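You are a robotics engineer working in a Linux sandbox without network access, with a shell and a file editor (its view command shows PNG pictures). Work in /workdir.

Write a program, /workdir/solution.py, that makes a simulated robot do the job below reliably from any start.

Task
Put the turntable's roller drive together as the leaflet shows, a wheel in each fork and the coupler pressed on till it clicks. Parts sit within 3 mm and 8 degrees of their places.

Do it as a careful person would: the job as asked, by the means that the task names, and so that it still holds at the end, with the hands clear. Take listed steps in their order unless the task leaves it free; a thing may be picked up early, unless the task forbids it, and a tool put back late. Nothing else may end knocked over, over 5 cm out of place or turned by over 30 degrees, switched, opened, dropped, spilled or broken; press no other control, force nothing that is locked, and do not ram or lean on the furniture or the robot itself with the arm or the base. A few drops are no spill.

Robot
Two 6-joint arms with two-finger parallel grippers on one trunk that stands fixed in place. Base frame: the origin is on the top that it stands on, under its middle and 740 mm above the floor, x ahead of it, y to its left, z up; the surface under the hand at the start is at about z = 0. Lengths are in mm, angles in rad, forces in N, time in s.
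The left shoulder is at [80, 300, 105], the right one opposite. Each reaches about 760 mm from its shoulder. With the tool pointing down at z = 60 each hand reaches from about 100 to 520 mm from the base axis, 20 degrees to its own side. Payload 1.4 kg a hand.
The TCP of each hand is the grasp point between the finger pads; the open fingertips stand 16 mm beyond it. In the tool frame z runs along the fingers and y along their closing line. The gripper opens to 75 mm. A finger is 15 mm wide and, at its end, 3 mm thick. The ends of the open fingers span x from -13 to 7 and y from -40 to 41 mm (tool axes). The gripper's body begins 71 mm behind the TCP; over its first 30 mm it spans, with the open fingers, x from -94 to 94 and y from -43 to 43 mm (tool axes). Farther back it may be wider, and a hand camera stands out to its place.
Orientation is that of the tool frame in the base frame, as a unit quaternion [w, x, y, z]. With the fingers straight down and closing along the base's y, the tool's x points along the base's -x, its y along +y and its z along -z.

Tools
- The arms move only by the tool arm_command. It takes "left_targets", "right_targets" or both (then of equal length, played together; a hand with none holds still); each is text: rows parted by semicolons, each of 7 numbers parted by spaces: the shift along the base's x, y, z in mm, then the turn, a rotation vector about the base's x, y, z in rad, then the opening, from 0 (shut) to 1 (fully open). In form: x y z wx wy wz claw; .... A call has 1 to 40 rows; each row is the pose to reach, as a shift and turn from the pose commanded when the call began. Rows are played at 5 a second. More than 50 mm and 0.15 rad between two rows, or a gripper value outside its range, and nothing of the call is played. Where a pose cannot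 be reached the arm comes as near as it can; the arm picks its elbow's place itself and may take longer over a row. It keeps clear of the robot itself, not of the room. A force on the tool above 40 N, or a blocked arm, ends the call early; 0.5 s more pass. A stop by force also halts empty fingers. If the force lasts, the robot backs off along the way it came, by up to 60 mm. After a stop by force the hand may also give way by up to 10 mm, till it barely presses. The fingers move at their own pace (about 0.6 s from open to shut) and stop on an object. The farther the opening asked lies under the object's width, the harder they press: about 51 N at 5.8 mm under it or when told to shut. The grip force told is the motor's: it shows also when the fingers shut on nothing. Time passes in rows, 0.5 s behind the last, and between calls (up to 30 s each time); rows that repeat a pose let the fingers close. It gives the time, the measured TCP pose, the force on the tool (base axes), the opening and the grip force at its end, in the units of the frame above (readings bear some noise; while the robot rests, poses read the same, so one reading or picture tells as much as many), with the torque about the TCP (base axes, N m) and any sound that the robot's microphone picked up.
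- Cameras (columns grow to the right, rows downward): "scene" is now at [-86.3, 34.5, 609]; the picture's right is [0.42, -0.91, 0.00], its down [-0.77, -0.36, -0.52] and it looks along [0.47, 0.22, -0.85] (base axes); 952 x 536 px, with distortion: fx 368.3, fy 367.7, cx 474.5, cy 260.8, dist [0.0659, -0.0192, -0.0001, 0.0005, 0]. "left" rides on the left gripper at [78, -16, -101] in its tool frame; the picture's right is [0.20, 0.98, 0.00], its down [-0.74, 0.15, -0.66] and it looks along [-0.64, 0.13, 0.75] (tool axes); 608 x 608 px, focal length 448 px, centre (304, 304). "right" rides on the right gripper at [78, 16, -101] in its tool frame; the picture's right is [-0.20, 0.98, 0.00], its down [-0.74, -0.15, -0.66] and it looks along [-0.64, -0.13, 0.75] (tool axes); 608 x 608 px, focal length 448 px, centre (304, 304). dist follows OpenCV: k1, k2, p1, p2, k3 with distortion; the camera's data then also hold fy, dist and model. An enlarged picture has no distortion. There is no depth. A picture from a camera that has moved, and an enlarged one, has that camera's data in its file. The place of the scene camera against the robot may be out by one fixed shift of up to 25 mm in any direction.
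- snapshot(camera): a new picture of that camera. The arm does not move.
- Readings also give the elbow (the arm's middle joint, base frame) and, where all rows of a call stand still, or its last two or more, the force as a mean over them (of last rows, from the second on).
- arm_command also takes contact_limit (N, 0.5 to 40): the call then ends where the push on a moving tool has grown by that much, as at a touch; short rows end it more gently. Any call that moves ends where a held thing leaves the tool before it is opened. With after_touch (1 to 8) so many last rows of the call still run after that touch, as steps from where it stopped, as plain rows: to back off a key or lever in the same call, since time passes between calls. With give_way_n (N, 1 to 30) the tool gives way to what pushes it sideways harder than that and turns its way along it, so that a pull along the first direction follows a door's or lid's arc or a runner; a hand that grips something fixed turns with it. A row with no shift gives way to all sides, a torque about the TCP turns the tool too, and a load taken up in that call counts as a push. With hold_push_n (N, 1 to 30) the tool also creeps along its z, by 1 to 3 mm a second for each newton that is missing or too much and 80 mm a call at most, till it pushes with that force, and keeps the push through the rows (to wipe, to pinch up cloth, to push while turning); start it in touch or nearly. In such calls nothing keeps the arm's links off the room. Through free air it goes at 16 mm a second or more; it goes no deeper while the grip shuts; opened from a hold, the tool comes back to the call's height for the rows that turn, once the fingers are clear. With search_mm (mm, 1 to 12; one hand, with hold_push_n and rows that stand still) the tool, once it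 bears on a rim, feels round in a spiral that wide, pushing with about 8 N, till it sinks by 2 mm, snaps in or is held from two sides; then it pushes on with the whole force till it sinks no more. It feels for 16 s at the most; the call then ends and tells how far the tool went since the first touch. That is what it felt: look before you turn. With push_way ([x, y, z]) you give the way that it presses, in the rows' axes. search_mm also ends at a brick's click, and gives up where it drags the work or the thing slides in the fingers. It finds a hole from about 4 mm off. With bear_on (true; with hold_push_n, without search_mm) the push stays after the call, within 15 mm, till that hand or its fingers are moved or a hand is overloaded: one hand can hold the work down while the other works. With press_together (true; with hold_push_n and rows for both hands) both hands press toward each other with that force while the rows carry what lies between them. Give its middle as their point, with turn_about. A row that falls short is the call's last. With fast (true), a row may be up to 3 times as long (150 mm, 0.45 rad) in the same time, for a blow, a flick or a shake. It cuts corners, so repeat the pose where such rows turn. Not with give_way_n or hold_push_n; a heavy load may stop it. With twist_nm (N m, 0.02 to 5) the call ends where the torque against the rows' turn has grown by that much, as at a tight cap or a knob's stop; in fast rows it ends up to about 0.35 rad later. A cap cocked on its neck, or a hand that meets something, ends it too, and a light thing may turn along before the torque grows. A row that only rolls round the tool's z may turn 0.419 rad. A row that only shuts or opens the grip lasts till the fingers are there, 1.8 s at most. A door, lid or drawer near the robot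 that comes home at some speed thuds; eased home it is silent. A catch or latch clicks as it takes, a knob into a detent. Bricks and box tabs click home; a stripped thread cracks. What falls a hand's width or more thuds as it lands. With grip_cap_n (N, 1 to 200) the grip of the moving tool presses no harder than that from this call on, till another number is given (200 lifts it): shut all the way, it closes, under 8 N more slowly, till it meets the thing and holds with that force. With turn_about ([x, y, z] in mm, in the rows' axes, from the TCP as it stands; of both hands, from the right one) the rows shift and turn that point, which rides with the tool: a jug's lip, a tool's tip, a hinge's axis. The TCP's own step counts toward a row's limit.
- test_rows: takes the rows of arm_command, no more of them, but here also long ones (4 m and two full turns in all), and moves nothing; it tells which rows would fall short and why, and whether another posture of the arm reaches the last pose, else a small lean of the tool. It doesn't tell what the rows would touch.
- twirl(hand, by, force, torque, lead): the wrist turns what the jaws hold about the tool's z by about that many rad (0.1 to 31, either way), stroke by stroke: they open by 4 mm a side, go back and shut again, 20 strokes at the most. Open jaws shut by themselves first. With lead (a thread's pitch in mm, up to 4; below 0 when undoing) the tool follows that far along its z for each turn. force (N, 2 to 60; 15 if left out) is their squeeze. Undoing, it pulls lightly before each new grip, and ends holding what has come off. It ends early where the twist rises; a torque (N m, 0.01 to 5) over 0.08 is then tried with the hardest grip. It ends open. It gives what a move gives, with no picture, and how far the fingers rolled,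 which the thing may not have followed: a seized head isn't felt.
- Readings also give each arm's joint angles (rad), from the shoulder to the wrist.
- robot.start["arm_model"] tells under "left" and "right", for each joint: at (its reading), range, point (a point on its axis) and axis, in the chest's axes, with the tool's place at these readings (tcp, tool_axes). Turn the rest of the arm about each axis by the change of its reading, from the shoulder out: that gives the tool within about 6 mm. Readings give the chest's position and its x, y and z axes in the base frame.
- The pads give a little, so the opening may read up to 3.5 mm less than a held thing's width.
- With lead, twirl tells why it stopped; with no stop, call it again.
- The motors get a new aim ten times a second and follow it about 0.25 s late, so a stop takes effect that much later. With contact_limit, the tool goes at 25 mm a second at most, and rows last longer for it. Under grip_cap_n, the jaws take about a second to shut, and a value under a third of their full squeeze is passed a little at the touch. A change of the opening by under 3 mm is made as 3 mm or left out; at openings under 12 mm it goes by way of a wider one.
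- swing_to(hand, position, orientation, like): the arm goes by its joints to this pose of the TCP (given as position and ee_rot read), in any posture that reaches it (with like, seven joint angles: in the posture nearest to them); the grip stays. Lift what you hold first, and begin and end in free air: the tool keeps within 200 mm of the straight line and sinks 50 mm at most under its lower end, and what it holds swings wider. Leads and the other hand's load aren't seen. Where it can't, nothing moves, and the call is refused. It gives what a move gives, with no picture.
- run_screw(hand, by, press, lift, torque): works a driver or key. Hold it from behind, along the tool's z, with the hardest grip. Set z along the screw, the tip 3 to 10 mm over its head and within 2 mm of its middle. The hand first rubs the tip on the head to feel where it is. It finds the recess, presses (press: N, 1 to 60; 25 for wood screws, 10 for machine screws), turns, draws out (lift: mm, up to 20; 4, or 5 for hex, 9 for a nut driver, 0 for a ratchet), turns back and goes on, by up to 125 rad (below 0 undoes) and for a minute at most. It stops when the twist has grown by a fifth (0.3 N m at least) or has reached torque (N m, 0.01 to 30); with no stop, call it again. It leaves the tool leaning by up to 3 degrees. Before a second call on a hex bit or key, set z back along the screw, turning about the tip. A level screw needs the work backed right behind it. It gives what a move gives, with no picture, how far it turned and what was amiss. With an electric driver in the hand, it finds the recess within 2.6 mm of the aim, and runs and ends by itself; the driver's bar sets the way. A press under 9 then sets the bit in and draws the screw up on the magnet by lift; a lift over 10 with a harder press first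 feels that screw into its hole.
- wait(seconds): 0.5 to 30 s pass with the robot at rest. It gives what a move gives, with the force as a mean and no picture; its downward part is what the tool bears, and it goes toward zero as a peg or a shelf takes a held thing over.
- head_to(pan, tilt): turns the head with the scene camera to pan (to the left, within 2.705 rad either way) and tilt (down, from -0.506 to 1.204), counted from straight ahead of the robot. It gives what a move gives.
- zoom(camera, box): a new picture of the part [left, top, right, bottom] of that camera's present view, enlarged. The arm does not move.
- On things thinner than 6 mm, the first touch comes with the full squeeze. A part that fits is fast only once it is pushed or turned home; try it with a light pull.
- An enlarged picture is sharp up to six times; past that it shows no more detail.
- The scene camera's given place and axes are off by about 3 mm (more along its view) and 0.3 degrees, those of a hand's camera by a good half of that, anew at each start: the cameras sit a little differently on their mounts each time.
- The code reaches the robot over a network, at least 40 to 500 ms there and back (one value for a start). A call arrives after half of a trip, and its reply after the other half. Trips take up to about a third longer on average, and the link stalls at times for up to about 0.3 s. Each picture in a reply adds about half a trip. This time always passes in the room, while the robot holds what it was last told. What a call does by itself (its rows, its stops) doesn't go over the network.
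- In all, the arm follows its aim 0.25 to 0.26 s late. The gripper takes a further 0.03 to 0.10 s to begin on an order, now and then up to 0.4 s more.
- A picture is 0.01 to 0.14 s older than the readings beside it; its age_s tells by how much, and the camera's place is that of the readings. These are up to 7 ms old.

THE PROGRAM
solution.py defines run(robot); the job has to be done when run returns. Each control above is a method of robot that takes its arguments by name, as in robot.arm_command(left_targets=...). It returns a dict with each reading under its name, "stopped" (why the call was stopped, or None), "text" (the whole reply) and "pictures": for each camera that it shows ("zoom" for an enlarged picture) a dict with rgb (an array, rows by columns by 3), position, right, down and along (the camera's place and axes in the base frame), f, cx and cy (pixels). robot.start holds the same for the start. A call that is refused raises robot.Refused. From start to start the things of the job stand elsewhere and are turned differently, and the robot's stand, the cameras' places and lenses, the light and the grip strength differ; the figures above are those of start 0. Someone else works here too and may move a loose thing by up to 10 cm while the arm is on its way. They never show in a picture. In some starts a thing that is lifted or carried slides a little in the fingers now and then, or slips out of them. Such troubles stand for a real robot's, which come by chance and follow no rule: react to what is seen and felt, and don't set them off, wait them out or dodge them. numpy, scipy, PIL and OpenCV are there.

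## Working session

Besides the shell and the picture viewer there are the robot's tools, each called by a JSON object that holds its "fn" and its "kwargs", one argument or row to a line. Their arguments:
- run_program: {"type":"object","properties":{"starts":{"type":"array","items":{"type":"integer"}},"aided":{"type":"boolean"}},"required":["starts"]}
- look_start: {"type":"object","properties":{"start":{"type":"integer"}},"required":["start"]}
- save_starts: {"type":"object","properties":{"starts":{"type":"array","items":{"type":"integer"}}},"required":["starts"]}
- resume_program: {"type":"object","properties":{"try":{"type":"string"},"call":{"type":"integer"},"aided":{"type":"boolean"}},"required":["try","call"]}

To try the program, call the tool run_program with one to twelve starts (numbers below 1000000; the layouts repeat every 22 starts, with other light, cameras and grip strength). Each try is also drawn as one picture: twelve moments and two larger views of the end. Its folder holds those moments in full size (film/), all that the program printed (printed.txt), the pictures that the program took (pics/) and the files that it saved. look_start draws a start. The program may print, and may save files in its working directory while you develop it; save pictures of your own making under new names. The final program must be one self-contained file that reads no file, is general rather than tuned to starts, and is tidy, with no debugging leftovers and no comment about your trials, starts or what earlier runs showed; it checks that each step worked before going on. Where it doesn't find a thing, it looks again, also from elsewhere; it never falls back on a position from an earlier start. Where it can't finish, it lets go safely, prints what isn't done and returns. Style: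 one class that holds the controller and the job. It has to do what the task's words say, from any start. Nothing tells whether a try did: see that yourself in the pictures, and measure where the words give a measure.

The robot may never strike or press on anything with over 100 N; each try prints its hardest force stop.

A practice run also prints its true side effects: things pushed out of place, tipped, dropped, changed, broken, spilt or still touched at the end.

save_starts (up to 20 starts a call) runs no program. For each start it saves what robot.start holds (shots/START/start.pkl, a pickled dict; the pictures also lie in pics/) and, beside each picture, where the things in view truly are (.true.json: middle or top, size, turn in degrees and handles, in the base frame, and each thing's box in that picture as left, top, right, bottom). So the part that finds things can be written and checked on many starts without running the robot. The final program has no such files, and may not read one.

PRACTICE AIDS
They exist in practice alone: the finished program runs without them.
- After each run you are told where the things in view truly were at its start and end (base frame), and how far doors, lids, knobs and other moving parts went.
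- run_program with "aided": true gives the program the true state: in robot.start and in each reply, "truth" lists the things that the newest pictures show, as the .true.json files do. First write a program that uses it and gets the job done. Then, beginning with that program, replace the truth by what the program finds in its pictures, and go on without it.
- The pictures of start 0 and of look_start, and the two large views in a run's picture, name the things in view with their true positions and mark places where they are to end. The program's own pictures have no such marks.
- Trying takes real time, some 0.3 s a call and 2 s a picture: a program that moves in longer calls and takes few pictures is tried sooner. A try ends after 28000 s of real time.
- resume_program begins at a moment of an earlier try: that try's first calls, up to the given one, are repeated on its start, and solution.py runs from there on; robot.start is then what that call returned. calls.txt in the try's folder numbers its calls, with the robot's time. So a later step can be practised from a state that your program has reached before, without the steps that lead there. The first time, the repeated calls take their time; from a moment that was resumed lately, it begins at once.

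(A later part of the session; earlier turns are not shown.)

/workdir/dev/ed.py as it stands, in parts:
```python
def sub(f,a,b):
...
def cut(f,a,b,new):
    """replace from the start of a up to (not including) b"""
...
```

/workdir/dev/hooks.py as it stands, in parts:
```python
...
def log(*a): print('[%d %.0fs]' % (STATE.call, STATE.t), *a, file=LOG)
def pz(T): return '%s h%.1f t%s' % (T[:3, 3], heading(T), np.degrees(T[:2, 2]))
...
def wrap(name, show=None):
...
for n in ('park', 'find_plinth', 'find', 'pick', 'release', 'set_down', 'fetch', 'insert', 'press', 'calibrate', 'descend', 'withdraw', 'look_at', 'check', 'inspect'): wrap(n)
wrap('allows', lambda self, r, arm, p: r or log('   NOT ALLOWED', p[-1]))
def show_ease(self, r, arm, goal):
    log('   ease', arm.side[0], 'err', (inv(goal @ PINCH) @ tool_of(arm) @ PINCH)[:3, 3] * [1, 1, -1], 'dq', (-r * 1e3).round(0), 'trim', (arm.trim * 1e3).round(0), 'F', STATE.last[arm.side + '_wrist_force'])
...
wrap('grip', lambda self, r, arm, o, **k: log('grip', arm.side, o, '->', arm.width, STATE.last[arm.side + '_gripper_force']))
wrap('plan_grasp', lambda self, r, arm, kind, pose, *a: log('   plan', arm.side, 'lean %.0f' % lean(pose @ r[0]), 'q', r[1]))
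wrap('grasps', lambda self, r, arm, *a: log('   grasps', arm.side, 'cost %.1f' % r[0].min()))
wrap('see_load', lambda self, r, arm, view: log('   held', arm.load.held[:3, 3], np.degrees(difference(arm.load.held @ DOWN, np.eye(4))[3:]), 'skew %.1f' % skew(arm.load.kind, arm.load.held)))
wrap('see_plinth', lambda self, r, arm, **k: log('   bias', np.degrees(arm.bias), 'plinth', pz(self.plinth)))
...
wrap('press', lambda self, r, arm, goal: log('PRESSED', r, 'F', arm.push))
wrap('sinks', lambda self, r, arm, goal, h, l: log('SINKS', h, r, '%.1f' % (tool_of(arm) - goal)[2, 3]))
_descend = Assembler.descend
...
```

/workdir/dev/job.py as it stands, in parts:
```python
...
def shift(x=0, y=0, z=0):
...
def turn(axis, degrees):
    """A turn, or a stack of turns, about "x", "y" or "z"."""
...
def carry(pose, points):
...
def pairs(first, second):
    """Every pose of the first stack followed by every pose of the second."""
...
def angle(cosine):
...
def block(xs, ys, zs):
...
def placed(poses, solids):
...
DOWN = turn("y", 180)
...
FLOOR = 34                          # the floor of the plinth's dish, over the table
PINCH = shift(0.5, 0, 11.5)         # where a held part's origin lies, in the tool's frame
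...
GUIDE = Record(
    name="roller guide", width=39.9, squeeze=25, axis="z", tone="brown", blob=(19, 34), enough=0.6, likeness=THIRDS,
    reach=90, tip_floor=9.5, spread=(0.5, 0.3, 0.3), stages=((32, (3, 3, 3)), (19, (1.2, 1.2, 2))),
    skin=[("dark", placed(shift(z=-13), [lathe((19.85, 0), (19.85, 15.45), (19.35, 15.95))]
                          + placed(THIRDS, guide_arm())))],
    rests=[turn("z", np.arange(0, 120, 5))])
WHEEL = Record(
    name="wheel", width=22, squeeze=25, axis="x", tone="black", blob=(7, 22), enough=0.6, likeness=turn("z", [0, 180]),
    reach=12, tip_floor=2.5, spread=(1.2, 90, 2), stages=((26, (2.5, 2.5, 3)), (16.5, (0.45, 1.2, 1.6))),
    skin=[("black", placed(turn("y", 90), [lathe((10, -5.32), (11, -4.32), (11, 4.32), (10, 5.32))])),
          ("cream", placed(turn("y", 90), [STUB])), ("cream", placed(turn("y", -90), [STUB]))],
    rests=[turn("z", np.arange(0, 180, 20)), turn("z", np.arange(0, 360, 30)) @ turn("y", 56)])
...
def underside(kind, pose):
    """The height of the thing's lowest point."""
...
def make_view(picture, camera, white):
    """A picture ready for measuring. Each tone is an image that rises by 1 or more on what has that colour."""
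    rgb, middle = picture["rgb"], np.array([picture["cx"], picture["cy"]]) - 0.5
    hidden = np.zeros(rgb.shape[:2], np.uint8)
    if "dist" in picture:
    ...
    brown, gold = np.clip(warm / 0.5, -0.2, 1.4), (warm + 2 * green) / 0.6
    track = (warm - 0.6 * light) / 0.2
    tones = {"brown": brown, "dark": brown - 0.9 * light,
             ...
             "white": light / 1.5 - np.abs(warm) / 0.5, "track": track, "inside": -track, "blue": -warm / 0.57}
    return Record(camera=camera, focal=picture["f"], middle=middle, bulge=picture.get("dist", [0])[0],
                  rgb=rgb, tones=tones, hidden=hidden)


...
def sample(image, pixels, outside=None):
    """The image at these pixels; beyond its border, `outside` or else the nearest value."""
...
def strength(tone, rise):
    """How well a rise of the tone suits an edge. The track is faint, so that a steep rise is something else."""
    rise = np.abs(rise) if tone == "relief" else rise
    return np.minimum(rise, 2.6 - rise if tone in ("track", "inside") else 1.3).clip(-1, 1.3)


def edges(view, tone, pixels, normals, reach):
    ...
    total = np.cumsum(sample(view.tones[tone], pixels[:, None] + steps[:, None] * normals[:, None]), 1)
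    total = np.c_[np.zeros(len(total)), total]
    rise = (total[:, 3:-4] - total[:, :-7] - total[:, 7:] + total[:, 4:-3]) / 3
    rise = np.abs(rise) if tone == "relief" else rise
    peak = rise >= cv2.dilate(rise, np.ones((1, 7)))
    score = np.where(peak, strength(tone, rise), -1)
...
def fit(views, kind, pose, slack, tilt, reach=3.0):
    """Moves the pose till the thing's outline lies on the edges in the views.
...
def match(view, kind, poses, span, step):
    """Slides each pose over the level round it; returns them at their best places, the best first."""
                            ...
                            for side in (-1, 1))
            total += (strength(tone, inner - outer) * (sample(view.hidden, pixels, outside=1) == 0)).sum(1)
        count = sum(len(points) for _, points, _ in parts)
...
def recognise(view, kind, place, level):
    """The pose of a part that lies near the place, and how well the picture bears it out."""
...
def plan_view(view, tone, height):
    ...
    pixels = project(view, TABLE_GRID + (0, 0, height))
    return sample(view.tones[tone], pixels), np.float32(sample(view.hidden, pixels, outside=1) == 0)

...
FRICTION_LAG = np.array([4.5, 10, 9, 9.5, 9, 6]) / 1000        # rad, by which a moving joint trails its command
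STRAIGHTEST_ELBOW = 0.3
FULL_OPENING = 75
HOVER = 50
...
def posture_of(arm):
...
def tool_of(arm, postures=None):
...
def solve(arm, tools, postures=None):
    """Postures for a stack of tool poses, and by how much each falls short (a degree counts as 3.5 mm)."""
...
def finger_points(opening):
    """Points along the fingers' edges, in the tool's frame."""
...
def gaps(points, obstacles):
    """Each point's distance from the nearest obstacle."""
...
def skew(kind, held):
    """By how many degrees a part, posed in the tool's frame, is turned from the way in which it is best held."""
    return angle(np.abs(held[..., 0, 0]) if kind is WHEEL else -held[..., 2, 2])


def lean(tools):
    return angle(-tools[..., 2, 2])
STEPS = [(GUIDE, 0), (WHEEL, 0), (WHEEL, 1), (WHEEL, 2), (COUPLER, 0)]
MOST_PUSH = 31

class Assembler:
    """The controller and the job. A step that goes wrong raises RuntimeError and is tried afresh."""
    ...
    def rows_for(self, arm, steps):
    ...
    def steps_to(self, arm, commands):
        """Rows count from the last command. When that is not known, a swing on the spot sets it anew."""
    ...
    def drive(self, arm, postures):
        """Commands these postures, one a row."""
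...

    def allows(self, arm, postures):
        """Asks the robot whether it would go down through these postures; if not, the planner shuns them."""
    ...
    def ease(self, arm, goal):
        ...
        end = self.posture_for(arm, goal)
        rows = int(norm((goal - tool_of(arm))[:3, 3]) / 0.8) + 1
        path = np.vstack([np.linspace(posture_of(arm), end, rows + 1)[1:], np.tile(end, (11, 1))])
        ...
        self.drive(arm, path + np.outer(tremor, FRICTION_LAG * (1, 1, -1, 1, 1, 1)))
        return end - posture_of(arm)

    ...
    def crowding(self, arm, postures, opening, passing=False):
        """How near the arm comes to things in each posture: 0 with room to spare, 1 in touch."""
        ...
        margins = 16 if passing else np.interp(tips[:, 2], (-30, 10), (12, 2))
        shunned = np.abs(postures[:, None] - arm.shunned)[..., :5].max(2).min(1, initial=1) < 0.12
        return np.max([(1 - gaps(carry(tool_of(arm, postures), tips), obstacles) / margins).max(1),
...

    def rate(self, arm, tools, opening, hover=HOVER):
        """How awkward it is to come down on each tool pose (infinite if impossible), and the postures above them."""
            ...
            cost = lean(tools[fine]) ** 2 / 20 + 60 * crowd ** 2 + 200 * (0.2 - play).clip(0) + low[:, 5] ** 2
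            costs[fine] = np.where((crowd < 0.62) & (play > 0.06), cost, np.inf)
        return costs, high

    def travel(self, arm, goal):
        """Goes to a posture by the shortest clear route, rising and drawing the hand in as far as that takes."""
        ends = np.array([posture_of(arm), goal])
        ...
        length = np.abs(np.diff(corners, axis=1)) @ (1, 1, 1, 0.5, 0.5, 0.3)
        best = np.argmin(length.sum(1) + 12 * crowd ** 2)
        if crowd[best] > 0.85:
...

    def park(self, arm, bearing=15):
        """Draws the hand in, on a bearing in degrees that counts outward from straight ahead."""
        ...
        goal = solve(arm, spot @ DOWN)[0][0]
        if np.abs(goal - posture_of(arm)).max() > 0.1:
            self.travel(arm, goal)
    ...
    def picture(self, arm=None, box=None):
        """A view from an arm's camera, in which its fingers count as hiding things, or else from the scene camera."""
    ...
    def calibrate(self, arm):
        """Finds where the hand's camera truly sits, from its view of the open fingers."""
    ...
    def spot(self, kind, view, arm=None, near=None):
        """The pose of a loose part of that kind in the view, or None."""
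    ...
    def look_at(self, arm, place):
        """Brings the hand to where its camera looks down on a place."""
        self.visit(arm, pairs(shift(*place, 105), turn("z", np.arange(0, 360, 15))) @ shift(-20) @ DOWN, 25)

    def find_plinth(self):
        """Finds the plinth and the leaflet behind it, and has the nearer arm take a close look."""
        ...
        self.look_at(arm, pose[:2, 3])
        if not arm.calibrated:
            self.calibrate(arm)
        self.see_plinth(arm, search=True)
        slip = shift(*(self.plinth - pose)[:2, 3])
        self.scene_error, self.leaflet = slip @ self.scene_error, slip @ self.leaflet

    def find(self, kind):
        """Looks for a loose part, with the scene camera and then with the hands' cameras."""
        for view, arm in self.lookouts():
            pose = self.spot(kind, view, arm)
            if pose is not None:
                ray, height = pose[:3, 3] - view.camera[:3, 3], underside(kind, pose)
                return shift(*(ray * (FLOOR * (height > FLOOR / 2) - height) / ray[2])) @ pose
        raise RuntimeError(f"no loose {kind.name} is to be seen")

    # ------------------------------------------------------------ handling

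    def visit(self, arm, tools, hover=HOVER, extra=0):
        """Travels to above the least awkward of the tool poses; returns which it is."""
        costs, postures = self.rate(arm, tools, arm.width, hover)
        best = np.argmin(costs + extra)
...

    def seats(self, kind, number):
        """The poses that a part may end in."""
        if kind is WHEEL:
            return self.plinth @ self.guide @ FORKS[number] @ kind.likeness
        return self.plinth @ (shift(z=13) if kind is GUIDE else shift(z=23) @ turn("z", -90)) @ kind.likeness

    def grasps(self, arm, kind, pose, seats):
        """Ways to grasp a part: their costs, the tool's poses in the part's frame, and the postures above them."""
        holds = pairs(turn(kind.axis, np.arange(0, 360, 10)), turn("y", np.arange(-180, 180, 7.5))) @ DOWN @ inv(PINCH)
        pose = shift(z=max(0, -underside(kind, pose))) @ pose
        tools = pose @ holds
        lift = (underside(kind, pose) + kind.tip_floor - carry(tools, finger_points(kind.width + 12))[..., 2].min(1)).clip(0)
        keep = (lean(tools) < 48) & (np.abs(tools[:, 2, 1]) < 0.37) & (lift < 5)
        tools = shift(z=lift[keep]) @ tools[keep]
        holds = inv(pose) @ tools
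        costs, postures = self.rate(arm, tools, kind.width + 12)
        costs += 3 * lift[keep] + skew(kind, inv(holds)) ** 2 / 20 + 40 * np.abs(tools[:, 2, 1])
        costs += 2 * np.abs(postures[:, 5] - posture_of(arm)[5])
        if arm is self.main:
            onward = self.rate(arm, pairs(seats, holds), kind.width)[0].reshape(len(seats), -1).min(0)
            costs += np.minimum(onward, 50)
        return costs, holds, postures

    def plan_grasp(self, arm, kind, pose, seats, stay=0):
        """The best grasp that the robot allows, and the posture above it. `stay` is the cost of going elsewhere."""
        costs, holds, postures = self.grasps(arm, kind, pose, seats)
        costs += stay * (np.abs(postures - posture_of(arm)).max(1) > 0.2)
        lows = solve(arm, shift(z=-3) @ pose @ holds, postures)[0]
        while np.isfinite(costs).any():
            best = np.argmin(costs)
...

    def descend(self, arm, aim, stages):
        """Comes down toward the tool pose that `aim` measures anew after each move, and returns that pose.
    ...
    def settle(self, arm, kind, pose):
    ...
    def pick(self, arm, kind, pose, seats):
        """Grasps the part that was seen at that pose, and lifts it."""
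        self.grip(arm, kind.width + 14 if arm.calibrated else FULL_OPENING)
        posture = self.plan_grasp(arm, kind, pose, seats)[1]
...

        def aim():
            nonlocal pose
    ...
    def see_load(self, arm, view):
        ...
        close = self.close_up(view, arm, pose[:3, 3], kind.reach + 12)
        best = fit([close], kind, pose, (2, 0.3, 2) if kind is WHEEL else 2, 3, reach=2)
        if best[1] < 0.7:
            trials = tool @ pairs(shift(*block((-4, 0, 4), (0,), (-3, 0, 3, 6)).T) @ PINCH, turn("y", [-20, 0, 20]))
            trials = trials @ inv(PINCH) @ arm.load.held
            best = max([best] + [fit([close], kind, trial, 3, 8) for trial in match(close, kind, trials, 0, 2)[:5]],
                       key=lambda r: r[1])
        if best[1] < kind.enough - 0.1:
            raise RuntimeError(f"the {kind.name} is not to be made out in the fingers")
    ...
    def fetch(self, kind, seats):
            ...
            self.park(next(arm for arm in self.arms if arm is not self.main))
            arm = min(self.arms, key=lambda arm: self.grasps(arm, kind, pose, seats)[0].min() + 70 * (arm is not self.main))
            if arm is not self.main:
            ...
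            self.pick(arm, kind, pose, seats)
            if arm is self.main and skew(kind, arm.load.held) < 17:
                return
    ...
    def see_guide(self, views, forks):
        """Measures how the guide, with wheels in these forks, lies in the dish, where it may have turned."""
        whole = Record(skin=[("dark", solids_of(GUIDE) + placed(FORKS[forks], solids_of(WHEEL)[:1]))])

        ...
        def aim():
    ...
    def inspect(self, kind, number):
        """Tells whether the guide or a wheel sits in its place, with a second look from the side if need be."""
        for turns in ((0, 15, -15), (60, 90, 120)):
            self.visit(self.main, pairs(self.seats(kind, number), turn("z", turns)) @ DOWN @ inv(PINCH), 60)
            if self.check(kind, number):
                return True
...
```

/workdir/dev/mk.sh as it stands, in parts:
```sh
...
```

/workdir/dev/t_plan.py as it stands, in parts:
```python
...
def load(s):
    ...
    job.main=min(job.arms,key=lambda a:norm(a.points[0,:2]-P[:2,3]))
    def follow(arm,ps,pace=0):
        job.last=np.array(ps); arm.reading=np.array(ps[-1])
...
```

```bash
cd /workdir; . dev/env; cp -r src dev/src_022; python - <<'E'
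from ed import *
# ---- tones with several channels
sub('b','''    """A picture ready for measuring. Each tone is an image that rises by 1 or more on what has that colour."""''',
'''    """A picture ready for measuring.

    Each tone is an image of which at least one channel rises by 1 or more on what has that colour."""''')
cut('b','    track = (warm - 0.6 * light) / 0.2','    return Record(camera=camera','''    track, relief = (warm - 0.6 * light) / 0.2, (light + warm) / 0.12
    tones = {"brown": [brown, brown - 0.9 * light], "yellow": [(1.5 * gold - 1.75).clip(0, 1.3)],
             "gold": [gold.clip(-1.2, 2.4)], "relief": [relief, -relief], "blue": [-warm / 0.57],
             "black": [-light / 0.6 - np.abs(warm + 0.05) / 0.35], "cream": [light / 0.6],
             "white": [light / 1.5 - np.abs(warm) / 0.5], "track": [track], "inside": [-track]}
''')
sub('b','rgb=rgb, tones=tones, hidden=hidden)','rgb=rgb, tones={tone: np.dstack(channels) for tone, channels in tones.items()}, hidden=hidden)')
sub('b','''    rise = np.abs(rise) if tone == "relief" else rise
    return np.minimum''','''    return np.minimum''')
cut('b','    total = np.c_[np.zeros(len(total)), total]','    peak = rise','''    total = np.pad(total, ((0, 0), (1, 0), (0, 0)))
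    rise = (total[:, 3:-4] - total[:, :-7] - total[:, 7:] + total[:, 4:-3]).max(2) / 3
''')
sub('b','strength(tone, inner - outer)','strength(tone, (inner - outer).max(2))')
sub('b','return sample(view.tones[tone], pixels), np.float32','return sample(view.tones[tone], pixels)[..., 0], np.float32')
sub('a','skin=[("dark", placed(shift(z=-13)','skin=[("brown", placed(shift(z=-13)')
sub('f','Record(skin=[("dark", ','Record(skin=[("brown", ')

# ---- arms
sub('c','''    return angle(np.abs(held[..., 0, 0]) if kind is WHEEL else -held[..., 2, 2])
''','''    if kind is WHEEL:
        return np.hypot(90 - angle(held[..., 2, 0]), 2 * (90 - angle(held[..., 1, 0])))
    return angle(-held[..., 2, 2])
''')
sub('c','''is turned from the way in which it is best held."""''','''is turned from the way in which it is best held.

    A wheel's twist between the pads counts double."""''')
sub('c','''def lean(tools):''','''def likeness(postures, others):
    """For each posture, how many of the others lie close to it."""
    return np.exp(-(((postures[..., None, :] - others) / (0.2, 0.2, 0.2, 0.2, 0.2, 0.4)) ** 2).sum(-1)).sum(-1)


def lean(tools):''')

# ---- control
cut('d','    def allows(self, arm, postures):','    def follow(','''    def allowed(self, arm, postures):
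        """Asks the robot how many of these postures it would take, before it keeps clear of itself."""
        steps = self.steps_to(arm, postures - arm.bias + arm.trim)
        short = re.search(r"short: row (\\d+)", self.robot.test_rows(**self.rows_for(arm, steps))["text"])
        return int(short[1]) - 1 if short else len(postures)

''')
cut('d','        rows = int(norm((goal - tool_of(arm))[:3, 3]) / 0.8) + 1','        return end - posture_of(arm)','''        rows = min(int(norm((goal - tool_of(arm))[:3, 3]) / 0.8) + 1, 29)
        path = np.vstack([np.linspace(posture_of(arm), end, rows + 1)[1:], np.tile(end, (11, 1))])
        tremor = np.outer(np.r_[np.ones(rows), np.linspace(1, 0.1, 10), 0] * (-1) ** np.arange(rows + 11), TREMOR)
        size = next((size for size in (2.8, 1.6) if self.allowed(arm, path + size * tremor) == len(path)), 1)
        self.drive(arm, path + size * tremor)
''')
sub('c','STRAIGHTEST_ELBOW = 0.3','TREMOR = FRICTION_LAG * (1, 1, -1, 1, 1, 1)\nSTRAIGHTEST_ELBOW = 0.3')
cut('d','        shunned = np.abs(postures[:, None] - arm.shunned)','    def rate(','''        return np.maximum((1 - gaps(carry(tool_of(arm, postures), tips), obstacles) / margins).max(1),
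                          (1 - (gaps(centres, obstacles) - radii) / 26).max(1))

''')
sub('d','''            costs[fine] = np.where((crowd < 0.62) & (play > 0.06), cost, np.inf)''',
'''            costs[fine] = np.where((crowd < 0.62) & (play > 0.06), cost + 40 * likeness(low, arm.shunned), np.inf)''')
sub('d','''    def travel(self, arm, goal):
        """Goes to a posture by the shortest clear route, rising and drawing the hand in as far as that takes."""''',
'''    def routes(self, arm, goal):
        """Routes to a posture, which rise and draw the hand in by several amounts, and their costs."""''')
cut('d','        best = np.argmin(length.sum(1) + 12 * crowd ** 2)','    def park(','''        return paths, np.where(crowd < 0.85, length.sum(1) + 12 * crowd ** 2, np.inf)

    def travel(self, arm, goal, beyond=()):
        """Goes to a posture if the robot allows a route, and then the postures `beyond`; tells whether it did."""
        paths, costs = self.routes(arm, goal)
        costs += 4 * likeness(paths, arm.shunned).max(1)
        while np.isfinite(costs).any():
            path = paths[np.argmin(costs)]
            taken = self.allowed(arm, np.vstack([path, *beyond]))
            if taken == len(path) + len(beyond):
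                route = [posture_of(arm)]
                for posture in path:
                    if np.abs(posture - route[-1]).max() > 0.04:
                        route.append(posture)
                self.follow(arm, route[1:-1] + [goal], pace=18 if arm.load else 35)
                return True
            if taken >= len(path) - 1:
                break
            costs[likeness(paths, path[taken]).max(1) > 0.8] = np.inf
        return False

    def visit(self, arm, tools, hover=HOVER, extra=0):
        """Travels to above the least awkward of the tool poses that the robot would go down to; returns which it is."""
        costs, postures = self.rate(arm, tools, arm.width, hover)
        costs, lows = costs + extra, solve(arm, tools, postures)[0]
        around = shift([0, 2, -2, 0, 0], [0, 0, 0, 2, -2], [hover / 2, -2, -2, -2, -2])
        for _ in range(min(40, np.isfinite(costs).sum())):
            best = np.argmin(costs)
            beyond = solve(arm, around @ tools[best], np.tile(lows[best], (5, 1)))[0]
            if self.travel(arm, postures[best], [*beyond, lows[best] + TREMOR, lows[best] - TREMOR] if hover else ()):
                return best
            arm.shunned = np.vstack([arm.shunned, lows[best]])
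            costs += 40 * likeness(lows, lows[best])
            costs[best] = np.inf
        raise RuntimeError(f"the {arm.side} arm has no clear posture for its next step")

''')
cut('d','        if np.abs(goal - posture_of(arm)).max() > 0.1:',None,'''        if np.abs(goal - posture_of(arm)).max() > 0.1 and not self.travel(arm, goal):
            raise RuntimeError(f"the {arm.side} arm has no clear way back")

''')
# ---- seeing
cut('e','        self.visit(arm, pairs(shift(*place, 105)','    def find_plinth','''        aside = np.array([0, -70, 70])
        tools = pairs(shift(*place, 130) @ turn("z", np.arange(0, 360, 15)), shift(-20, aside) @ DOWN)
        self.visit(arm, tools, 0, np.tile(np.abs(aside) / 3, 24))

''')
# ---- job
cut('f','    def visit(self, arm, tools','    def seats(','')
cut('f','    def grasps(self','    def descend(','''    def grasps(self, arm, kind, pose, seats):
        """Ways to grasp a part: the tool's poses, and what each costs apart from getting there."""
        twists = turn("z", np.arange(-45, 46, 15) if kind is WHEEL else [0])
        holds = pairs(pairs(turn(kind.axis, np.arange(0, 360, 10)), twists), turn("y", np.arange(-180, 180, 7.5)))
        tools = pose @ holds @ DOWN @ inv(PINCH)
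        tools = tools[(lean(tools) < 48) & (np.abs(tools[:, 2, 1]) < 0.37)]
        tips = carry(tools, finger_points(kind.width + 12))[..., 2].min(1)
        lift = (underside(kind, pose) + kind.tip_floor - tips).clip(0)
        tools, lift = shift(z=lift[lift < 5]) @ tools[lift < 5], lift[lift < 5]
        skews = skew(kind, inv(tools) @ pose)
        onward = np.full(len(tools), 50.0)
        if arm is self.main and skews.min(initial=90) < MOST_SKEW:
            square = skews < MOST_SKEW
            costs = self.rate(arm, pairs(seats, inv(pose) @ tools[square]), kind.width)[0]
            onward[square] = np.minimum(costs.reshape(len(seats), -1).min(0), 50)
        return tools, 3 * lift + skews ** 2 / 20 + 40 * np.abs(tools[:, 2, 1]) + onward

    def bother(self, arm, kind, pose, seats):
        """The cost of the arm's best grasp of a part."""
        tools, costs = self.grasps(arm, kind, pose, seats)
        return (costs + self.rate(arm, tools, kind.width + 12)[0]).min(initial=np.inf)

''')
cut('f','        self.grip(arm, kind.width + 14 if arm.calibrated','        def aim():','''        if not arm.calibrated:
            self.calibrate(arm)
        self.grip(arm, kind.width + 13)
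        for stay in (0, 8, 20, 60, 500):
            pose = shift(z=max(0, -underside(kind, pose))) @ pose
            tools, costs = self.grasps(arm, kind, pose, seats)
            change = np.abs(solve(arm, shift(z=HOVER) @ tools)[0] - posture_of(arm))
            best = self.visit(arm, tools, extra=costs + 2 * change[:, 5] + stay * (change.max(1) > 0.2))
            if stay and change[best].max() <= 0.2:
                break
            view = self.picture(arm)
            pose = self.spot(kind, view, arm, near=pose[:3, 3])
            if pose is None:
                raise RuntimeError(f"the {kind.name} is no longer where it was seen")
            pose = self.settle(arm, kind, pose)
        else:
            raise RuntimeError(f"the hand does not come over the {kind.name}")
        hold = inv(pose) @ tools[best]

''')
cut('f','        best = fit([close], kind, pose, (2, 0.3, 2)','        if best[1] < 0.7:','''        best = fit([close], kind, pose, 0.5, 0.7, reach=0.6)
        if best[1] < 0.9:
            wider = fit([close], kind, pose, (2, 0.3, 2) if kind is WHEEL else 2, 3, reach=2)
            best = wider if wider[1] > best[1] + 0.04 else best
''')
sub('f','''            trials = tool @ pairs(shift(*block((-4, 0, 4), (0,), (-3, 0, 3, 6)).T) @ PINCH, turn("y", [-20, 0, 20]))
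            trials = trials @ inv(PINCH) @ arm.load.held
            best = max([best] + [fit([close], kind, trial, 3, 8) for trial in match(close, kind, trials, 0, 2)[:5]],
                       key=lambda r: r[1])
''','''            turns = pairs(turn("y", [-20, 0, 20]), turn("z", [-15, 0, 15] if kind is WHEEL else [0]))
            trials = tool @ pairs(shift(*block((-4, 0, 4), (0,), (-3, 0, 3, 6)).T) @ PINCH, turns)
            trials = match(close, kind, trials @ inv(PINCH) @ arm.load.held, 0, 2)[:5]
            wider = max((fit([close], kind, trial, 3, 8) for trial in trials), key=lambda r: r[1])
            best = wider if wider[1] > best[1] + 0.04 else best
''')
sub('f','key=lambda arm: self.grasps(arm, kind, pose, seats)[0].min() + 70 * (arm is not self.main))','key=lambda arm: self.bother(arm, kind, pose, seats) + 20 * (arm is not self.main))')
sub('f','skew(kind, arm.load.held) < 17','skew(kind, arm.load.held) < MOST_SKEW')
sub('c','MOST_PUSH = 31','MOST_SKEW = 17\nMOST_PUSH = 31')
cut('f','        for turns in ((0, 15, -15), (60, 90, 120)):','            if self.check(kind, number):','''        turns = np.arange(0, 360, 15)
        for aside in (0, 90):
            tools = shift(z=60) @ self.seats(kind, number)[0] @ turn("z", turns) @ DOWN @ inv(PINCH)
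            self.visit(self.main, tools, 0, np.abs((turns - aside + 90) % 180 - 90))
''')
sub('e','''                return shift(*(ray * (FLOOR * (height > FLOOR / 2) - height) / ray[2])) @ pose''','''                return shift(*(ray * (FLOOR * (height > FLOOR / 2) - height) / ray[2])) @ pose''')
# ---- hooks
cut('h',"wrap('allows'","def show_ease","wrap('allowed', lambda self, r, arm, p: r == len(p) or log('   NOT ALLOWED', r, len(p), p[r]))\n")
cut('h',"wrap('plan_grasp'","wrap('see_load'","""wrap('visit', lambda self, r, arm, tools, *a, **k: log('   visit', arm.side, 'lean %.0f' % lean(tools[r]), 'q', posture_of(arm)))
wrap('bother', lambda self, r, arm, *a: log('   bother', arm.side, '%.1f' % r))
def peek(self, tag):
    if self.robot.start.get('truth'): log('PEEK', tag); self.robot.snapshot(camera=self.main.side)
_grip = Assembler.grip
def grip(self, arm, opening, **k):
    if opening == 32: peek(self, 'before release')
    _grip(self, arm, opening, **k)
    if opening == 32: peek(self, 'opened')
Assembler.grip = grip
""")
sub('h',"wrap('sinks', lambda self, r, arm, goal, h, l: log('SINKS', h, r, '%.1f' % (tool_of(arm) - goal)[2, 3]))","wrap('sinks', lambda self, r, arm, goal, h, l: (log('SINKS', h, r, '%.1f' % (tool_of(arm) - goal)[2, 3]), peek(self, 'sunk')))")
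E
dev/mk.sh dev; grep -n "likeness" src/*.py | cut -c1-140; cat dev/t_rt.py dev/t_plan.py | head -40
```

```text
src/a_geometry.py:113:    name="roller guide", width=39.9, squeeze=25, axis="z", tone="brown", blob=(19, 34), enough=0.6, likeness=THIRDS,
src/a_geometry.py:119:    name="wheel", width=22, squeeze=25, axis="x", tone="black", blob=(7, 22), enough=0.6, likeness=turn("z", [0, 180])
src/a_geometry.py:125:    name="coupler", width=34, squeeze=45, axis="z", tone="yellow", blob=(13, 30), enough=0.45, likeness=THIRDS,
src/c_arms.py:132:def likeness(postures, others):
src/d_control.py:151:            costs[fine] = np.where((crowd < 0.62) & (play > 0.06), cost + 40 * likeness(low, arm.shunned), np.inf)
src/d_control.py:183:        costs += 4 * likeness(paths, arm.shunned).max(1)
src/d_control.py:196:            costs[likeness(paths, path[taken]).max(1) > 0.8] = np.inf
src/d_control.py:210:            costs += 40 * likeness(lows, lows[best])
src/f_job.py:6:            return self.plinth @ self.guide @ FORKS[number] @ kind.likeness
src/f_job.py:7:        return self.plinth @ (shift(z=13) if kind is GUIDE else shift(z=23) @ turn("z", -90)) @ kind.likeness
from off import *
import job as J
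for run,c,kind,p,yaw in (('020_start8',199,COUPLER,(-41,96,7),0),('020_start0',193,COUPLER,(-15,126,7),0),('020_start1',181,WHEEL,(123,394,11),-124),('020_start2',220,COUPLER,(95,-428,7),0)):
    job=state(run,c); arm=job.main; arm.width=kind.width+14; pose=shift(*p)@turn('z',yaw)
    costs,holds,post=job.grasps(arm,kind,pose,job.seats(kind,0)); b=costs.argmin(); print(run,np.isfinite(costs).sum(),costs[b],lean(pose@holds[b]),post[b])
    try:
        job.travel(arm,post[b]); cr=job.crowding(arm,job.route,arm.width,True); print(cr.round(2)); print((tool_of(arm,job.route)[:,:3,3]).round()[::4].tolist())
    except RuntimeError as e: print(e)
import sys,pickle,json,time; sys.path.insert(0,'/workdir/dev')
from job import *
np.set_printoptions(precision=2,suppress=True,linewidth=200)
K={'roller guide':GUIDE,'turntable wheel':WHEEL,'drive coupler':COUPLER}
def load(s):
    d=pickle.load(open(f'shots/{s}/start.pkl','rb')); th=json.load(open(f'shots/{s}/pics/000_scene.true.json'))['things']
    job=Assembler(Record(start=d)); t={x['name']:x for x in th}
    p=t['turntable plinth']; l=t.get('leaflet',dict(centre=[600,380,0],yaw=-90))
    job.leaflet=shift(*l['centre'][:2])@turn('z',l['yaw']+90)@shift(-96)
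    P=shift(*p['centre'][:2],35)@turn('z',p['yaw']); job.plinth=P@turn('z',90*round((heading(job.leaflet)-heading(P))/90)); job.guide=shift(z=13)
    job.main=min(job.arms,key=lambda a:norm(a.points[0,:2]-P[:2,3]))
    def follow(arm,ps,pace=0):
        job.last=np.array(ps); arm.reading=np.array(ps[-1])
    job.follow=follow
    parts=[]
    for x in th:
        if x['name'] in K:
            k=K[x['name']]; T=shift(*x['centre'][:2],-underside(k,np.eye(4)))@turn('z',x['yaw'])
            if k is GUIDE: T=T@turn('z',90)@shift(-15.7)
            parts.append((k,T))
    return job,parts
if __name__=='__main__':
  for s in range(22):
    job,parts=load(s); t0=time.time()
    for a in job.arms:
        try: job.park(a,0)
        except RuntimeError as e: print('park',e)
    m=job.main; home=m.reading.copy()
    print(s,m.side,'forks',[job.rate(m,job.seats(WHEEL,n)@DOWN@inv(PINCH),22)[0].round(0) for n in range(3)])
    for k,T in parts:
        o=[]
        for a in job.arms:Traceback (most recent call last):
  File "<stdin>", line 174, in <module>
  File "/workdir/dev/ed.py", line 3, in sub
    f='/workdir/'+f; s=open(f).read(); assert s.count(a)==1,(f,a,s.count(a)); open(f,'w').write(s.replace(a,b))
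                                              ^^^^^^^^^^^^^
AssertionError: ('/workdir/src/c_arms.py', 'MOST_PUSH = 31', 0)
```

```bash
cd /workdir; . dev/env; sed -i 's/def likeness(postures/def nearness(postures/' src/c_arms.py; sed -i 's/\([ \[]\)likeness(/\1nearness(/' src/d_control.py; python - <<'E'
from ed import *
sub('d','MOST_PUSH = 31','MOST_SKEW = 17\nMOST_PUSH = 31')
cut('f','        for turns in ((0, 15, -15), (60, 90, 120)):','            if self.check(kind, number):','''        turns = np.arange(0, 360, 15)
        for aside in (0, 90):
            tools = shift(z=60) @ self.seats(kind, number)[0] @ turn("z", turns) @ DOWN @ inv(PINCH)
            self.visit(self.main, tools, 0, np.abs((turns - aside + 90) % 180 - 90))
''')
cut('h',"wrap('allows'","def show_ease","wrap('allowed', lambda self, r, arm, p: r == len(p) or log('   NOT ALLOWED', r, len(p), p[r]))\n")
cut('h',"wrap('plan_grasp'","wrap('see_load'","""wrap('visit', lambda self, r, arm, tools, *a, **k: log('   visit', arm.side, 'lean %.0f' % lean(tools[r]), 'q', posture_of(arm)))
wrap('bother', lambda self, r, arm, *a: log('   bother', arm.side, '%.1f' % r))
def peek(self, tag):
    if self.robot.start.get('truth'): log('PEEK', tag); self.robot.snapshot(camera=self.main.side)
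_grip = Assembler.grip
def grip(self, arm, opening, **k):
    if opening == 32: peek(self, 'before release')
    _grip(self, arm, opening, **k)
    if opening == 32: peek(self, 'opened')
Assembler.grip = grip
""")
sub('h',"wrap('sinks', lambda self, r, arm, goal, h, l: log('SINKS', h, r, '%.1f' % (tool_of(arm) - goal)[2, 3]))","wrap('sinks', lambda self, r, arm, goal, h, l: (log('SINKS', h, r, '%.1f' % (tool_of(arm) - goal)[2, 3]), peek(self, 'sunk')))")
E
dev/mk.sh dev; grep -n "likeness(\|nearness" src/*.py | cut -c1-140
cat > dev/t_new.py <<'E'
from off import *
from t_cou import logged
import time
R=Run('022_start10')
for c in (32,38,48):
    s,p=logged('022_start10','roller guide')[c]; t=time.time(); q,s2=recognise(R.view(c),GUIDE,p[:3,3],0); print(c,s,s2,pz(q),time.time()-t)
R=Run('022_start2'); L=logged('022_start2','wheel'); held=inv(R.C[264]['arms']['right'][0])@L[264][1]
for c in (268,272,275,279,283):
    T=R.C[c]['arms']['right'][0]; v=R.view(c); a=fit([v],WHEEL,T@held,.5,.7,reach=.6); b=fit([v],WHEEL,T@held,(2,.3,2),3,reach=2)
    print(c,'%.2f %.2f'%(a[1],b[1]),(inv(T)@a[0])[:3,3],skew(WHEEL,inv(T)@a[0]))
job=state('022_start21',105); arm=job.main; job.allowed=lambda arm,p:len(p); arm.width=35
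for x,y in ((65,152),(52,158),(42,166),(300,100)):
    pose=shift(x,y,11)@turn('z',-38); t=time.time(); tools,costs=job.grasps(arm,WHEEL,pose,job.seats(WHEEL,1)); t1=time.time()
    tot=costs+job.rate(arm,tools,34)[0]; t2=time.time(); print(len(tools),np.isfinite(tot).sum(),t1-t,t2-t1)
    for i in np.argsort(tot)[:6]: print('   %.0f'%tot[i],'lean %.0f side %.0f twist %.0f'%(lean(tools[i]),np.degrees(tools[i,2,1]),90-angle((inv(tools[i])@pose)[1,0])))
    t=time.time()
    try: job.visit(arm,tools,extra=costs); print('visit',time.time()-t)
    except RuntimeError as e: print(e)
E
python dev/t_new.py
```

```text
src/c_arms.py:132:def nearness(postures, others):
src/d_control.py:152:            costs[fine] = np.where((crowd < 0.62) & (play > 0.06), cost + 40 * nearness(low, arm.shunned), np.inf)
src/d_control.py:184:        costs += 4 * nearness(paths, arm.shunned).max(1)
src/d_control.py:197:            costs[nearness(paths, path[taken]).max(1) > 0.8] = np.inf
src/d_control.py:211:            costs += 40 * nearness(lows, lows[best])
32 0.48 0.7429305912596401 [296.58  72.61  17.21] h37.3 t[-0.27 -0.97] 0.8620090484619141
38 0.5 0.7648456057007126 [296.44  73.88  16.86] h37.4 t[-0.61 -1.07] 0.8565471172332764
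48 0.53 0.7647058823529411 [295.94  74.94  18.32] h37.5 t[-0.63 -1.2 ] 0.8062357902526855
268 0.82 0.71 [ 1.   -0.2  10.97] 1.1304384162598926
272 0.92 0.90 [ 1.11 -0.12 10.88] 0.5018094073964662
275 0.81 0.70 [ 1.01 -0.2  10.98] 1.133388564207344
279 0.97 0.97 [ 1.11 -0.12 10.89] 0.4848914473464874
283 0.80 0.73 [ 1.03 -0.21 10.96] 1.4408290667222354
958 160 0.02714371681213379 0.17436766624450684
   48 lean 15 side 0 twist 0
   65 lean 8 side 0 twist 0
   65 lean 10 side 10 twist 0
   67 lean 12 side 10 twist -0
   68 lean 18 side 10 twist -0
   74 lean 18 side -10 twist 0
visit 0.36972832679748535
958 85 0.027307748794555664 0.18054914474487305
   67 lean 18 side 10 twist -0
   82 lean 12 side 10 twist -0
   109 lean 21 side 20 twist -0
   115 lean 23 side 0 twist 0
   116 lean 25 side 10 twist 0
   117 lean 10 side 10 twist 15
visit 0.4258546829223633
958 3 0.027096033096313477 0.1883223056793213
   328 lean 26 side -17 twist 30
   510 lean 16 side -14 twist 45
   544 lean 22 side -20 twist 45
   inf lean 46 side -10 twist 0
   inf lean 43 side -10 twist -15
   inf lean 36 side -10 twist -15
visit 0.4270334243774414
958 333 0.026948928833007812 0.14067840576171875
   67 lean 18 side 10 twist -0
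   68 lean 18 side -10 twist 0
   74 lean 12 side -10 twist 0
   74 lean 12 side 10 twist 0
   75 lean 12 side 10 twist -0
   76 lean 12 side -10 twist 0
visit 0.39496898651123047
```

```bash
cd /workdir; . dev/env; python - <<'E'
from off import *
job=state('022_start21',105); arm=job.main; job.allowed=lambda arm,p:len(p); arm.width=35
print(pz(job.plinth),pz(job.leaflet),tool_of(job.arms[1])[:3,3])
for x,y in ((300,100),(330,60),(310,166)):
  pose=shift(x,y,11)@turn('z',-38); tools,costs=job.grasps(arm,WHEEL,pose,job.seats(WHEEL,1)); r=job.rate(arm,tools,34)[0]
  for i in np.argsort(lean(tools)+skew(WHEEL,inv(tools)@pose))[:4]: print('%.0f %.0f lean %.0f'%(costs[i],r[i],lean(tools[i])),solve(arm,tools[i:i+1])[0],job.crowding(arm,solve(arm,tools[i:i+1])[0],34))
E
```

```text
[315.02 323.16  34.25] h-0.6 t[0.07 0.09] [475.67 350.34  -0.03] h-6.3 t[ 0.12 -0.13] [ 222.57 -344.67  124.48]
50 283 lean 0 [[0.69 0.39 1.77 0.98 1.57 0.03]] [-2.17]
50 inf lean 0 [[ 0.76  0.01  2.23  0.9   1.57 -2.03]] [-1.44]
57 inf lean 10 [[ 0.65 -0.    2.25  0.9   1.4  -2.03]] [0.69]
57 26 lean 10 [[ 0.6   0.4   1.77  0.98  1.4  -0.06]] [-0.59]
50 283 lean 0 [[0.72 0.57 1.5  1.07 1.57 0.06]] [-2.17]
50 inf lean 0 [[ 0.78  0.19  2.03  0.92  1.57 -2.03]] [-2.17]
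57 inf lean 10 [[ 0.69  0.18  2.05  0.91  1.4  -2.03]] [0.82]
57 26 lean 10 [[ 0.64  0.57  1.51  1.06  1.4  -0.02]] [-0.59]
50 51 lean 0 [[ 0.51  0.28  1.91  0.94  1.57 -0.15]] [-0.92]
50 inf lean 0 [[ 0.41 -0.08  2.32  0.9   1.57  2.03]] [-0.12]
57 inf lean 10 [[ 0.3  -0.01  2.27  0.94  1.41  2.03]] [0.27]
57 10 lean 10 [[ 0.42  0.32  1.88  0.98  1.4  -0.24]] [-0.28]
```

```bash
cd /workdir; . dev/env; python - <<'E'
from ed import *
sub('d','''(1 - (gaps(centres, obstacles) - radii) / 26).max(1))''','''(1 - (gaps(centres, obstacles) - radii) / 26).max(1)).clip(0)''')
E
dev/mk.sh dev; python dev/t_new.py | tail -32
```

```text
958 160 0.02831244468688965 0.18242764472961426
   20 lean 8 side 0 twist 0
   22 lean 10 side 10 twist 0
   27 lean 12 side 10 twist -0
   35 lean 15 side 0 twist 0
   43 lean 12 side 10 twist 0
   53 lean 18 side 10 twist -0
visit 0.3698408603668213
958 85 0.028414011001586914 0.18348002433776855
   43 lean 12 side 10 twist -0
   56 lean 18 side 10 twist -0
   83 lean 21 side 20 twist -0
   104 lean 25 side 20 twist 0
   115 lean 23 side 0 twist 0
   116 lean 25 side 10 twist 0
visit 0.4225492477416992
958 3 0.027161836624145508 0.18187165260314941
   328 lean 26 side -17 twist 30
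   510 lean 16 side -14 twist 45
   544 lean 22 side -20 twist 45
   inf lean 46 side -10 twist 0
   inf lean 43 side -10 twist -15
   inf lean 36 side -10 twist -15
visit 0.4232754707336426
958 333 0.026538372039794922 0.13638806343078613
   2 lean 0 side 0 twist 0
   10 lean 8 side 0 twist 0
   10 lean 8 side 0 twist 0
   19 lean 10 side 10 twist 0
   19 lean 10 side -10 twist 0
   27 lean 12 side 10 twist -0
visit 0.3768119812011719
```

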